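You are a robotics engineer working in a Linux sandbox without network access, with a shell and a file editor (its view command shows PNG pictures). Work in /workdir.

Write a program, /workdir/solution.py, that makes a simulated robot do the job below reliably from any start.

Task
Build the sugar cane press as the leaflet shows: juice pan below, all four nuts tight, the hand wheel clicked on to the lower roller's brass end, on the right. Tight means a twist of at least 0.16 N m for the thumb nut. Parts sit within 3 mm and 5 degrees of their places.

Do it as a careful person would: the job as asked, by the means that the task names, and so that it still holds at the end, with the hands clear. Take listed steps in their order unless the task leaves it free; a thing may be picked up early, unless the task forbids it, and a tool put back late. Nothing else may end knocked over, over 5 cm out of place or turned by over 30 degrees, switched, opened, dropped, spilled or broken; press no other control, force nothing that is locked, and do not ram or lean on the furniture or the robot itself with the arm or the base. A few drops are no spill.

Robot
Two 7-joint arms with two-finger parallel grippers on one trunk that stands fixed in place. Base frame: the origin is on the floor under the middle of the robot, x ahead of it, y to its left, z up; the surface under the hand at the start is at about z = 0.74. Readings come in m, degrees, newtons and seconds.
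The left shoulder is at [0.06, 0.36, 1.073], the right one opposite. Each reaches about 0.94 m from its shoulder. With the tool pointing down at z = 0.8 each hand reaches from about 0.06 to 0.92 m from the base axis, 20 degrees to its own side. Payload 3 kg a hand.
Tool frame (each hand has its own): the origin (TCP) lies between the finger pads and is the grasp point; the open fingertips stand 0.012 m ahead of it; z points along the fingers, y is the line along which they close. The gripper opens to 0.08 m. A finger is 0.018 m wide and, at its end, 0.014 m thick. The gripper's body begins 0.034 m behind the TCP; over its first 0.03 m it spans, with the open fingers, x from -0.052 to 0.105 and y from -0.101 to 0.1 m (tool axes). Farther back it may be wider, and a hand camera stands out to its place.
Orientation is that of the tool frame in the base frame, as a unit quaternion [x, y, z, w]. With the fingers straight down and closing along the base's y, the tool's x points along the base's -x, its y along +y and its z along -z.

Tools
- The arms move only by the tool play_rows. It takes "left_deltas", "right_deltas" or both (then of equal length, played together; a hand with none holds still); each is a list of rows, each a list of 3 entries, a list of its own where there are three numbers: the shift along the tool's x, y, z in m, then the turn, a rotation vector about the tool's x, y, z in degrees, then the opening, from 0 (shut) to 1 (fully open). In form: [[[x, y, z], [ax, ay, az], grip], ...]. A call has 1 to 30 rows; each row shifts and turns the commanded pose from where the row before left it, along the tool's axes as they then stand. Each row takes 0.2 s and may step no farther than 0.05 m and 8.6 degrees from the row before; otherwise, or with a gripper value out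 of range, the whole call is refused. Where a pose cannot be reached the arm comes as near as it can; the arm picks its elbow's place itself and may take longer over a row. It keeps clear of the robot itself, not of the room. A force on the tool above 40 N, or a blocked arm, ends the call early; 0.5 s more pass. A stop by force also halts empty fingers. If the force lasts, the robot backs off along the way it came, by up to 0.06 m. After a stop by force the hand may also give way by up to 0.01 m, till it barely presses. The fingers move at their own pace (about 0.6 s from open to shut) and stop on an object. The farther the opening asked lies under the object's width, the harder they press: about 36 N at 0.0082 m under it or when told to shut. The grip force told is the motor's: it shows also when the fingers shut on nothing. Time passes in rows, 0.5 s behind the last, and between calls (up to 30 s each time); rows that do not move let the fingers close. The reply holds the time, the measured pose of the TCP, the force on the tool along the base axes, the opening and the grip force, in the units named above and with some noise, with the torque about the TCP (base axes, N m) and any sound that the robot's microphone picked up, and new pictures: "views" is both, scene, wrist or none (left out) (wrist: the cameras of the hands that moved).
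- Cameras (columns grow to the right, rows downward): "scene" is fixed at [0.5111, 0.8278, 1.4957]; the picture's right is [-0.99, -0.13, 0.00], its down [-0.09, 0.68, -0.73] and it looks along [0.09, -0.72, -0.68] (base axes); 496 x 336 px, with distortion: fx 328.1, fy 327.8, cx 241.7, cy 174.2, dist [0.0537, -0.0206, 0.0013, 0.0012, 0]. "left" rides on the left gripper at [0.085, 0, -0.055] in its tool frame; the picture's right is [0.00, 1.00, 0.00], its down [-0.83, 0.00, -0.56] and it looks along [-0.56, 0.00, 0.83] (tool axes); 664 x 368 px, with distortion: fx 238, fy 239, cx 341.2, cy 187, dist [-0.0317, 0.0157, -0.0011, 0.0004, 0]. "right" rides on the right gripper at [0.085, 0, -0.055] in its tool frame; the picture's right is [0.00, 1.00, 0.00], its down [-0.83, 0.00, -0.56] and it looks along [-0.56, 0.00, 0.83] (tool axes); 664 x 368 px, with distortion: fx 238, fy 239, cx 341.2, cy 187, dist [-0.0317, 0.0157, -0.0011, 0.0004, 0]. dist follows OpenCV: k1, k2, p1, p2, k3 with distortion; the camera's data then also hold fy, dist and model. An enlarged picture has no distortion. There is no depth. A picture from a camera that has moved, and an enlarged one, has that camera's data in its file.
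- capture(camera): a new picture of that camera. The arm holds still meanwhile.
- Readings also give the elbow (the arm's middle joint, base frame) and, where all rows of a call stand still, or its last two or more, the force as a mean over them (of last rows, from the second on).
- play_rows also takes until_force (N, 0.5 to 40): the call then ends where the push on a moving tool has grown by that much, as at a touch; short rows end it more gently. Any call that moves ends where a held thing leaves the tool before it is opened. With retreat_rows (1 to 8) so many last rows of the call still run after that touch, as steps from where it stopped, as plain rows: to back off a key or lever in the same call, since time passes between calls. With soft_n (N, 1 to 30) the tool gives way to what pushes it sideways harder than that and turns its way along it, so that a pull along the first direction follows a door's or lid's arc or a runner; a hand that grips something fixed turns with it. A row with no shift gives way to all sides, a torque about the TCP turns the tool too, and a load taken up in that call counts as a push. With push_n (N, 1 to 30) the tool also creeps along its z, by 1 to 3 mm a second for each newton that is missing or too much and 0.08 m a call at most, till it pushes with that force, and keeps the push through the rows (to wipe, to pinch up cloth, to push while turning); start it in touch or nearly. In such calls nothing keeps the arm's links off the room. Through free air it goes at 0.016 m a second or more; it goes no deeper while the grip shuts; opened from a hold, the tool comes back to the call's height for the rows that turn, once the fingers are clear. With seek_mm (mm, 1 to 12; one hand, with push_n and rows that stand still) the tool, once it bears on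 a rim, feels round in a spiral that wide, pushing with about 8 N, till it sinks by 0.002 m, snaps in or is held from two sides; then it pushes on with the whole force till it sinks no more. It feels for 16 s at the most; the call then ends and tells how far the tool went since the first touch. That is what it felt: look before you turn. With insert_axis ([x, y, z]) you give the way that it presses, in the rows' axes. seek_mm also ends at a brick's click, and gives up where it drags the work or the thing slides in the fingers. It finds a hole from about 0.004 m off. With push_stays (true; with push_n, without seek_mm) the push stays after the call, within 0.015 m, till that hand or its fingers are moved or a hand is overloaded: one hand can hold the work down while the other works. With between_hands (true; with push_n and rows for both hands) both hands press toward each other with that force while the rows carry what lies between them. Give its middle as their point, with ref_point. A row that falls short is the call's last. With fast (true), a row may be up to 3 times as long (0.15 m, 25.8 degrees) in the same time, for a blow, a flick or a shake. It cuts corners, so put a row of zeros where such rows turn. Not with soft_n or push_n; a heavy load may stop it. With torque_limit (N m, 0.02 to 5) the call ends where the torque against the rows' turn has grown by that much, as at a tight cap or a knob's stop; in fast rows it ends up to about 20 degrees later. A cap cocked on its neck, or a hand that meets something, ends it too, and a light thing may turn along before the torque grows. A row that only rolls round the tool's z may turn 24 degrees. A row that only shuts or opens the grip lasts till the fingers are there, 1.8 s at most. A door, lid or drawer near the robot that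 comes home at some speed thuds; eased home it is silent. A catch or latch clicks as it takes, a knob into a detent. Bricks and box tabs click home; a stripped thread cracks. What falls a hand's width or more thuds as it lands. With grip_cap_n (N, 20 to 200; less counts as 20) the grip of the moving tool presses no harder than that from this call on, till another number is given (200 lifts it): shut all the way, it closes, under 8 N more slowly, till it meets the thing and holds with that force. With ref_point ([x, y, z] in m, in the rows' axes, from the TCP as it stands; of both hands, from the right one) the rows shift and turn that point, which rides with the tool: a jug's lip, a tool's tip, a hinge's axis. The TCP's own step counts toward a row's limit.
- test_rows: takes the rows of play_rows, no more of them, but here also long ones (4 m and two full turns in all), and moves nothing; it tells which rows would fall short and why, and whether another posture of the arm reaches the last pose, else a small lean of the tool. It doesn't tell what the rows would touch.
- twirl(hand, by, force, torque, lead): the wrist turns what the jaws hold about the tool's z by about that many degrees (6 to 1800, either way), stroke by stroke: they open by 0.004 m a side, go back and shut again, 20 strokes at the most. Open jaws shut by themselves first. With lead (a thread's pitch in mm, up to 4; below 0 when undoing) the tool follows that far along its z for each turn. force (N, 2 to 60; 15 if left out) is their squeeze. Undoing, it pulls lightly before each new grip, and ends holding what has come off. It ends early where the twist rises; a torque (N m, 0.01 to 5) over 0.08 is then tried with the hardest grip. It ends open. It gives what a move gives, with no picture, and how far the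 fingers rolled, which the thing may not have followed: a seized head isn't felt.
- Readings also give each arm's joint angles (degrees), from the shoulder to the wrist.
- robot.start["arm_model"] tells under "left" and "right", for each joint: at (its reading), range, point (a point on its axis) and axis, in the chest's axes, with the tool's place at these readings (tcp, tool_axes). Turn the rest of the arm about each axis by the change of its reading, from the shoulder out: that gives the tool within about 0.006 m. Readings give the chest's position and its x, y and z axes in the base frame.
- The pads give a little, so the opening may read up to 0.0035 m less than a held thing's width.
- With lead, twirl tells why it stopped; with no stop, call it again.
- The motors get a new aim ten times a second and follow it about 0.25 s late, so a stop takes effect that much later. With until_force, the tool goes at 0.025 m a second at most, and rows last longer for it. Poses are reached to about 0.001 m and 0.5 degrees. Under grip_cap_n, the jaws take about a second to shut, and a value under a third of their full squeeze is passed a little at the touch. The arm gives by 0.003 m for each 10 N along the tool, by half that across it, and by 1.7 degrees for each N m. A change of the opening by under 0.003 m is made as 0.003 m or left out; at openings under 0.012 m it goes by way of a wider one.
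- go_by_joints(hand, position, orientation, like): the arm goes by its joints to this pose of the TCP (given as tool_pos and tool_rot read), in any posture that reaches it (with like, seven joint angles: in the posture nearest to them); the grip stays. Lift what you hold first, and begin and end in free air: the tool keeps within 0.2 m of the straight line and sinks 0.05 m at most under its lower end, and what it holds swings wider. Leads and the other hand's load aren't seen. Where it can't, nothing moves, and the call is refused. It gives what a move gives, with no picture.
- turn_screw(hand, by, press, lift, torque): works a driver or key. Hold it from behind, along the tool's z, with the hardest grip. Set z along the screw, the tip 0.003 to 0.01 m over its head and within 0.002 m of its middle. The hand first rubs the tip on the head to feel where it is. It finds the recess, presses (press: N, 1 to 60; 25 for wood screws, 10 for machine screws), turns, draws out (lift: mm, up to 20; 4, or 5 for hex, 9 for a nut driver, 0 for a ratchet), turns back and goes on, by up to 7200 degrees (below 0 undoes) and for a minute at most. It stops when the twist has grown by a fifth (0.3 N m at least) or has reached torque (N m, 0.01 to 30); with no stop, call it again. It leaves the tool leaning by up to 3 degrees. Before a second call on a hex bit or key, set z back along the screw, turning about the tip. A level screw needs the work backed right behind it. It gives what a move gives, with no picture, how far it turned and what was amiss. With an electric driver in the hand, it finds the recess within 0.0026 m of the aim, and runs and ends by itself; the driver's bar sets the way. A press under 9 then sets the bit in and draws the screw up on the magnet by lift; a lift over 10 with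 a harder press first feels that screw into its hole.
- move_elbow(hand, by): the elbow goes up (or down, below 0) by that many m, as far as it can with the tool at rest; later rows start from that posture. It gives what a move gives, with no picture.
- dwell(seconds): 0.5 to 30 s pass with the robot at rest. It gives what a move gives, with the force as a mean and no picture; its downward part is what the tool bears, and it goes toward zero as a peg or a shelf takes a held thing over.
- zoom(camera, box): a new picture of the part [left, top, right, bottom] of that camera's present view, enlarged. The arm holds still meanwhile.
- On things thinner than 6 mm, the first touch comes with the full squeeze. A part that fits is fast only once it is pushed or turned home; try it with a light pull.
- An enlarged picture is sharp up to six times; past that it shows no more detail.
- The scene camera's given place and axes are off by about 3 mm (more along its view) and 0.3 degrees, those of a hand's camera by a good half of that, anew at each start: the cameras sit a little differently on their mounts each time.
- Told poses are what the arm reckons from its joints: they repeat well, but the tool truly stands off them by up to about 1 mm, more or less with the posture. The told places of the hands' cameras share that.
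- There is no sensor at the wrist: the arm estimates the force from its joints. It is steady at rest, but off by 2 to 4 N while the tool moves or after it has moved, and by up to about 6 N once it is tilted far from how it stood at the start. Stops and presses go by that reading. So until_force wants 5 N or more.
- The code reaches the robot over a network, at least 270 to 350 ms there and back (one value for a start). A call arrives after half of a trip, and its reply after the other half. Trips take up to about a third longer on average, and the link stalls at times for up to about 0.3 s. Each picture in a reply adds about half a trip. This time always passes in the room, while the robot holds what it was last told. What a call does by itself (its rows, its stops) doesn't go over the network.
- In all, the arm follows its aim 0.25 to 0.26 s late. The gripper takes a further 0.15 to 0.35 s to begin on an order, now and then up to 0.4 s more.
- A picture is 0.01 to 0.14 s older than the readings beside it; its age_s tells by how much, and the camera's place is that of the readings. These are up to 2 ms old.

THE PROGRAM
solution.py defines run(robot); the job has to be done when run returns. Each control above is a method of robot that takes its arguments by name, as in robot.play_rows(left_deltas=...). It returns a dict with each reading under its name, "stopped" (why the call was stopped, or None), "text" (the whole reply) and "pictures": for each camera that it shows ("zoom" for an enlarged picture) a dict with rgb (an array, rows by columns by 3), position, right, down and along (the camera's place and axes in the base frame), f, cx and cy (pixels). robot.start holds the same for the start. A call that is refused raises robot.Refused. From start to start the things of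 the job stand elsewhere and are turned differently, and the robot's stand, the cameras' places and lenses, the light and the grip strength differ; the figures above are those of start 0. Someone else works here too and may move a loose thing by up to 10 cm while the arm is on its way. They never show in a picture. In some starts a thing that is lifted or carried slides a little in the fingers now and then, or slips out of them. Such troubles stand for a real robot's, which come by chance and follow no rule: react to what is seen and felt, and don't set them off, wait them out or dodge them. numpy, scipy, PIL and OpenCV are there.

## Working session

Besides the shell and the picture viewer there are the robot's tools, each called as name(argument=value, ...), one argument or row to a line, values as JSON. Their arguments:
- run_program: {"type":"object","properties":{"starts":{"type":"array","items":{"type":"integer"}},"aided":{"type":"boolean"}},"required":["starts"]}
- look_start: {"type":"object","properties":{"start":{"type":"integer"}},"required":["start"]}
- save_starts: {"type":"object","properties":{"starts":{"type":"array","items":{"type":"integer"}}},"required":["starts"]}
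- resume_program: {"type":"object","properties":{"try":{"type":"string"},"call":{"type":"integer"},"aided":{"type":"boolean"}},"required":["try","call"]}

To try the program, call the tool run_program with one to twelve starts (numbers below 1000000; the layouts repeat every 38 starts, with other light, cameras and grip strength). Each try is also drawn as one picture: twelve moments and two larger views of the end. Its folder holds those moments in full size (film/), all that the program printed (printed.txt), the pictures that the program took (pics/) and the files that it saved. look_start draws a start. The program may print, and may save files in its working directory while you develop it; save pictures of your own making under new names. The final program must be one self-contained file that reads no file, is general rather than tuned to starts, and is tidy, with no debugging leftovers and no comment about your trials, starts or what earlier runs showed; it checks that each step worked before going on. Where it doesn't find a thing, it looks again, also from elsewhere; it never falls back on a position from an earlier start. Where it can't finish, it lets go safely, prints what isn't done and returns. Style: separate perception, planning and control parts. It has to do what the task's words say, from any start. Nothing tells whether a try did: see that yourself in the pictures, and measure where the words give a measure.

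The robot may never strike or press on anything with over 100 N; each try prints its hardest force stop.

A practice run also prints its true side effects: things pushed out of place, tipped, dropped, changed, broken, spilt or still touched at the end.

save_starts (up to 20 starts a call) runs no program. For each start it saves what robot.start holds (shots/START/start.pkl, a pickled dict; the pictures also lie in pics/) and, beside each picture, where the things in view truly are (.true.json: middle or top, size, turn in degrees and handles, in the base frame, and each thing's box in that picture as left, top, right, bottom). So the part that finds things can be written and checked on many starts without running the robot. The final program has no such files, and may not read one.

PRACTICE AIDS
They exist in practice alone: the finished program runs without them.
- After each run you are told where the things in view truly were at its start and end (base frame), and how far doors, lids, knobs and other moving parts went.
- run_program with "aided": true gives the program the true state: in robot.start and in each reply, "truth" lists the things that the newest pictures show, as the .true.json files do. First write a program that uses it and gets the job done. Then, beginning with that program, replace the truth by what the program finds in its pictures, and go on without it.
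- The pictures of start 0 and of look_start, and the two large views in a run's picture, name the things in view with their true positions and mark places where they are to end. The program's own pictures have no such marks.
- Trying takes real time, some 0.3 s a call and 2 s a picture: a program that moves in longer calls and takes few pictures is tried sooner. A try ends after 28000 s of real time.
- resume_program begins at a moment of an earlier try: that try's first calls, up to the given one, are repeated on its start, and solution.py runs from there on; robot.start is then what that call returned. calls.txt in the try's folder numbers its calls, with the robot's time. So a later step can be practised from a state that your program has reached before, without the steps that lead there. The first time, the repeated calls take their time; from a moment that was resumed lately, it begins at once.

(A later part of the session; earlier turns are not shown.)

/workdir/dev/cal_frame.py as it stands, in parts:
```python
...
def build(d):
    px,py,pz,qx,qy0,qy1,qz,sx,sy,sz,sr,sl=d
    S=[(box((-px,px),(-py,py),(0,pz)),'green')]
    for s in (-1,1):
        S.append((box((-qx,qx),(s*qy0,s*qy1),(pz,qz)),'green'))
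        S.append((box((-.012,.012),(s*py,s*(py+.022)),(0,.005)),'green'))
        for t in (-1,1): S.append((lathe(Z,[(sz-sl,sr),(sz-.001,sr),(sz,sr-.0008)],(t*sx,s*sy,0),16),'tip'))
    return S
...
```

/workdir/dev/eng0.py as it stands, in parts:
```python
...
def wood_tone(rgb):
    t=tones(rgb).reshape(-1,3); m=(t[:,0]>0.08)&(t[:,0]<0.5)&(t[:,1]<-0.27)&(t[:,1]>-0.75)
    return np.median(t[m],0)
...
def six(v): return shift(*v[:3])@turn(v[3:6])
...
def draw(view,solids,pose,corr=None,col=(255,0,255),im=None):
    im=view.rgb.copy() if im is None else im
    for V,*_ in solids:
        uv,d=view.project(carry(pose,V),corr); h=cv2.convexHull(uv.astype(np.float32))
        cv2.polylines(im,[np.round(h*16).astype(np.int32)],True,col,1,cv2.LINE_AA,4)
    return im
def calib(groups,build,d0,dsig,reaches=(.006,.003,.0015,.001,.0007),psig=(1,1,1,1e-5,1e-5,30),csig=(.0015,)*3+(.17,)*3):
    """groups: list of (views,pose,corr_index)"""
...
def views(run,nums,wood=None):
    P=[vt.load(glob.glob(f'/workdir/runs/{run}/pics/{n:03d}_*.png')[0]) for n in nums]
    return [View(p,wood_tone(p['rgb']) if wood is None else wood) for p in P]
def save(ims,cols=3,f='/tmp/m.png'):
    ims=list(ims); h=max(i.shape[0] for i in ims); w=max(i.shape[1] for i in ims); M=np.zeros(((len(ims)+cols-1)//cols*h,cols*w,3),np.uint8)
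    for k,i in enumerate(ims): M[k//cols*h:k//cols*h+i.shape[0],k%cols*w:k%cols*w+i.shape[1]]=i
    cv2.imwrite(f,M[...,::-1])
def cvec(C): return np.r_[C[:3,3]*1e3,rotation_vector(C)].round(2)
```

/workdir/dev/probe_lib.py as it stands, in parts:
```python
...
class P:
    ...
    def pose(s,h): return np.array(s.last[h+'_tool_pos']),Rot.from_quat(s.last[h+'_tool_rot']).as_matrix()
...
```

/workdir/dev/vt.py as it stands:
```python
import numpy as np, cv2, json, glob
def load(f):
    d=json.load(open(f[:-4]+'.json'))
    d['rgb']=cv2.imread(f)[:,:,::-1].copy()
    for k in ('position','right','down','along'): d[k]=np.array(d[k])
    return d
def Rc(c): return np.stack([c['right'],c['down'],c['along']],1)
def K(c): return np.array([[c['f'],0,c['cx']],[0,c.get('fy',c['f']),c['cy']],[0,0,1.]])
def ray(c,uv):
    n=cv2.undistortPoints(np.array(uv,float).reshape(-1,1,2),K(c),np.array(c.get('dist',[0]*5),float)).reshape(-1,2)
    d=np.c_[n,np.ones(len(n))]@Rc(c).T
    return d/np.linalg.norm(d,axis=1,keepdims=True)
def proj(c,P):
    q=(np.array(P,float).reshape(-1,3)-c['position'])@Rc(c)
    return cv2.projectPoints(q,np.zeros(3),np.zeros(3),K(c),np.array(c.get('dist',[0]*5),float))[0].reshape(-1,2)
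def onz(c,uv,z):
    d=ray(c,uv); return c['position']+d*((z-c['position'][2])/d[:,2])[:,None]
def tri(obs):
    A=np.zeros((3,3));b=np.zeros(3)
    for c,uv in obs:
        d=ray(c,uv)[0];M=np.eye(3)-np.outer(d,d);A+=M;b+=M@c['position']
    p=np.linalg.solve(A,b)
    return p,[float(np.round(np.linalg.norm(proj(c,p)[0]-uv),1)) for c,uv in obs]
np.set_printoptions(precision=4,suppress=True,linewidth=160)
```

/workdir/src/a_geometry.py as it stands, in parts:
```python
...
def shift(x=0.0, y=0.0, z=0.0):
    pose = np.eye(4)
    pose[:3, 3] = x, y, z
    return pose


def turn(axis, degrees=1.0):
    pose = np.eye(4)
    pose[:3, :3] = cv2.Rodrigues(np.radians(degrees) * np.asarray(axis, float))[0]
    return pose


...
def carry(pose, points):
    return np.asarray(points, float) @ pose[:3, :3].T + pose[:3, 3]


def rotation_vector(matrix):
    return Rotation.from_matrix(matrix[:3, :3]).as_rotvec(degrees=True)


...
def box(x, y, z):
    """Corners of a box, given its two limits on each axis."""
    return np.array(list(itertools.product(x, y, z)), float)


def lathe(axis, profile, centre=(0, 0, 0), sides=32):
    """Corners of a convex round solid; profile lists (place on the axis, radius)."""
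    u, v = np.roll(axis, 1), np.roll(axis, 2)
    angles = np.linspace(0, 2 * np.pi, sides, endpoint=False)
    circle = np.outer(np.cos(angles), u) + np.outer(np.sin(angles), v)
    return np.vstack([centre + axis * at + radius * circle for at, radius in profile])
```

View /tmp/m.png

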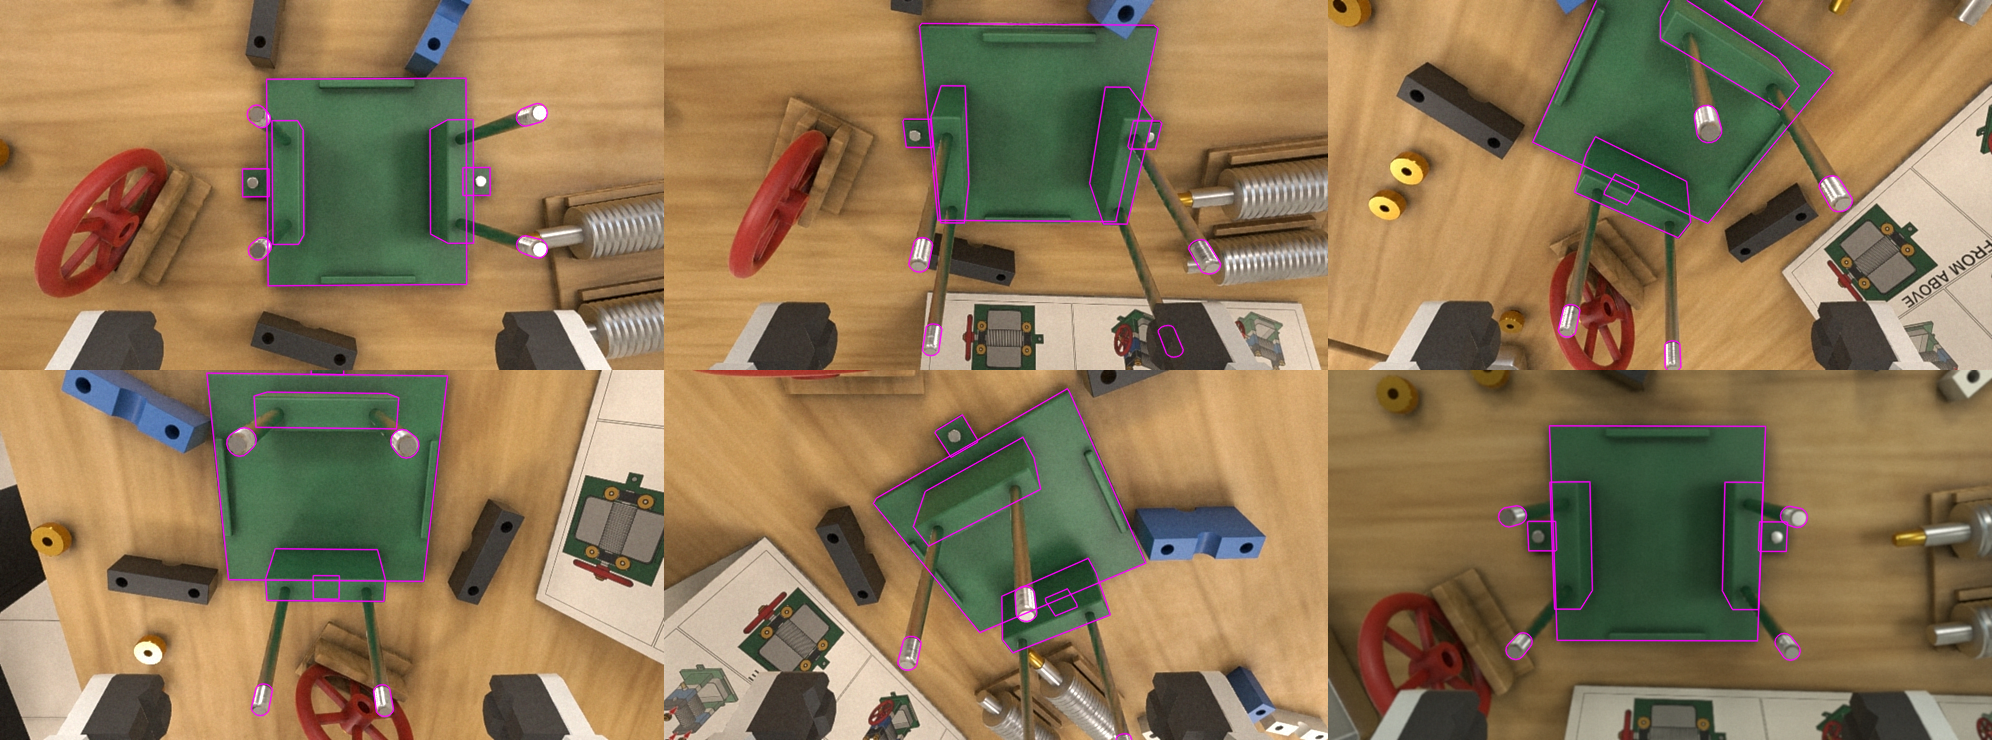

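```bash
cd /workdir/dev; cat > cal_parts.py <<'E'
from eng0 import *
R='006_start8'
wl=wood_tone(vt.load('/workdir/runs/006_start8/pics/000_left.png')['rgb']); wr=wood_tone(vt.load('/workdir/runs/006_start8/pics/000_right.png')['rgb'])
ims=[]
def go(name,build,d0,G,**k):
    d,P,C=calib(G,build,d0,[.003]*len(d0),**k); print(name,(d*1e3).round(2),[(p[:3,3].round(4),rotation_vector(p).round(1)) for p in P],[cvec(c) for c in C])
    for i,g in enumerate(G):
        for v in g[0]: ims.append(draw(v,build(d),P[i],C[g[2]]))
CL=six([.00079,-.00035,-.0004,-.09,.22,-.02])
def vs(n,left=True):
    V=views(R,n,wl if left else wr)
    if left:
        for v in V: v.pose=v.pose@CL
    return V
def bear(h,sh):
    def b(d):
        L,W,hx,hr=d
        return [(box((s*.009,s*L),(-W,W),(0,h)),sh) for s in(-1,1)]+[(box((-.009,.009),(-W,W),(.008,h-.008)),sh)]+[(lathe(Z,[(h,hr)],(s*hx,0,0)),'dark') for s in (-1,1)]
    return b
k=dict(psig=(1,1,1e-4,1e-5,1e-5,30),csig=(.0004,)*3+(.03,)*3,reaches=(.004,.002,.001,.0006))
go('white',bear(.022,'grey'),[.042,.01,.03,.005],[(vs([5,7]),shift(.543,.552,.74)@turn(Z,-87),0)],**k)
go('blue',bear(.05,'blue'),[.042,.01,.03,.005],[(vs([10,12]),shift(.454,.504,.74)@turn(Z,31),0)],**k)
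def roll(d):
    bl,br,sr,e1,e2,e3,tr=d
    return [(lathe(Y,[(-bl,br),(bl,br)]),'grey'),(lathe(Y,[(-e2,sr),(e1,sr)]),'grey'),(lathe(Y,[(-e2,tr),(-e3+.002,tr),(-e3,tr-.0015)]),'brass')]
go('drive',roll,[.05,.022,.008,.076,.082,.102,.006],[(vs([15,17,19]),shift(.594,.393,.77)@turn(Z,8)@shift(0,.013,0),0)],**{**k,'psig':(1,1,.002,1e-5,1e-5,30)})
k['csig']=(.0015,)*3+(.1,)*3
def nut(d):
    r,h,z0,hr,cr=d
    return [(lathe(Z,[(z0,r),(h-.001,r),(h,r-.001)]),'brass'),(lathe(Z,[(0,cr),(z0,cr)]),'brass'),(lathe(Z,[(h,hr)]),'dark')]
go('nut',nut,[.014,.017,.005,.0043,.009],[(vs([40,42],False),shift(.53,-.128,.74),0)],**k)
def wheel(d):
    Rr,r,hr,h0,h1,cr,c1=d; S=[]
    ring=lambda a:carry(turn(Y,a),lathe(X,[(0,r)],(0,0,Rr),16))
    for a in range(0,360,10): S.append((np.vstack([ring(a),ring(a+10)]),'red'))
    for a in range(0,360,60): S.append((carry(turn(Y,a),lathe(Z,[(.01,.004),(Rr,.004)],sides=8)),'red'))
    return S+[(lathe(Y,[(-h0,hr),(h1,hr)]),'red'),(lathe(Y,[(-h0,cr),(-c1,cr)]),'brass')]
go('wheel',wheel,[.0525,.007,.014,.011,.015,.008,.016],[(vs([28,30,33],False),shift(.584,-.001,.805)@turn(Z,-30),0)],**{**k,'psig':(1,1,.001,2,2,30)})
def pan(d):
    L,W,r,h=d
    return [(np.vstack([lathe(Z,[(h,r)],(s*(L-r),t*(W-r),0),16) for s in(-1,1) for t in (-1,1)]),'grey')]
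go('pan',pan,[.075,.049,.01,.03],[(vs([35,37],False),shift(.546,-.265,.74)@turn(Z,115),0)],**k)
save([ims[i] for i in (1,2,4,6,7,8,10,11,13)])
E
export OMP_NUM_THREADS=1; time python3 cal_parts.py
```

```text
n 737 median err mm 0.05980413805034746
white [42.36 10.14 30.26  4.75] [(array([0.5436, 0.5517, 0.74  ]), array([  0.,  -0., -87.]))] [array([-0.02, -0.28, -0.01,  0.01, -0.  , -0.  ])]
n 841 median err mm 0.09925333592943333
blue [42.25  9.61 30.38  4.7 ] [(array([0.4543, 0.5017, 0.7399]), array([-0.,  0., 31.]))] [array([-0.03,  0.66, -0.05, -0.01,  0.  ,  0.  ])]
n 870 median err mm 0.1753401215783486
drive [ 49.43  18.02   6.09  75.8   81.79 102.58   4.26] [(array([0.5928, 0.4057, 0.7718]), array([ 0. , -0. ,  8.4]))] [array([-0.  , -0.1 , -0.03,  0.  , -0.  ,  0.  ])]
n 671 median err mm 0.10526438526029847
nut [13.54 17.5   6.68  4.26  9.71] [(array([ 0.5307, -0.1293,  0.74  ]), array([-0. , -0. ,  2.1]))] [array([ 0.  , -0.71,  0.09,  0.02,  0.  , -0.  ])]
n 1894 median err mm 0.1529617025138703
wheel [52.56  6.34 12.25 11.13 13.28  8.14 15.49] [(array([0.5854, 0.0001, 0.8051]), array([  2.6,  -0.7, -30. ]))] [array([-0.13, -0.64,  0.99,  0.04,  0.02,  0.03])]
n 704 median err mm 0.06718599189446392
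pan [74.64 48.77  9.71 30.31] [(array([ 0.5485, -0.2662,  0.74  ]), array([ -0. ,   0. , 114.9]))] [array([ 0.  ,  0.43, -0.42, -0.01, -0.1 ,  0.05])]
real	0m9.785s
user	0m9.399s
sys	0m0.101s
```

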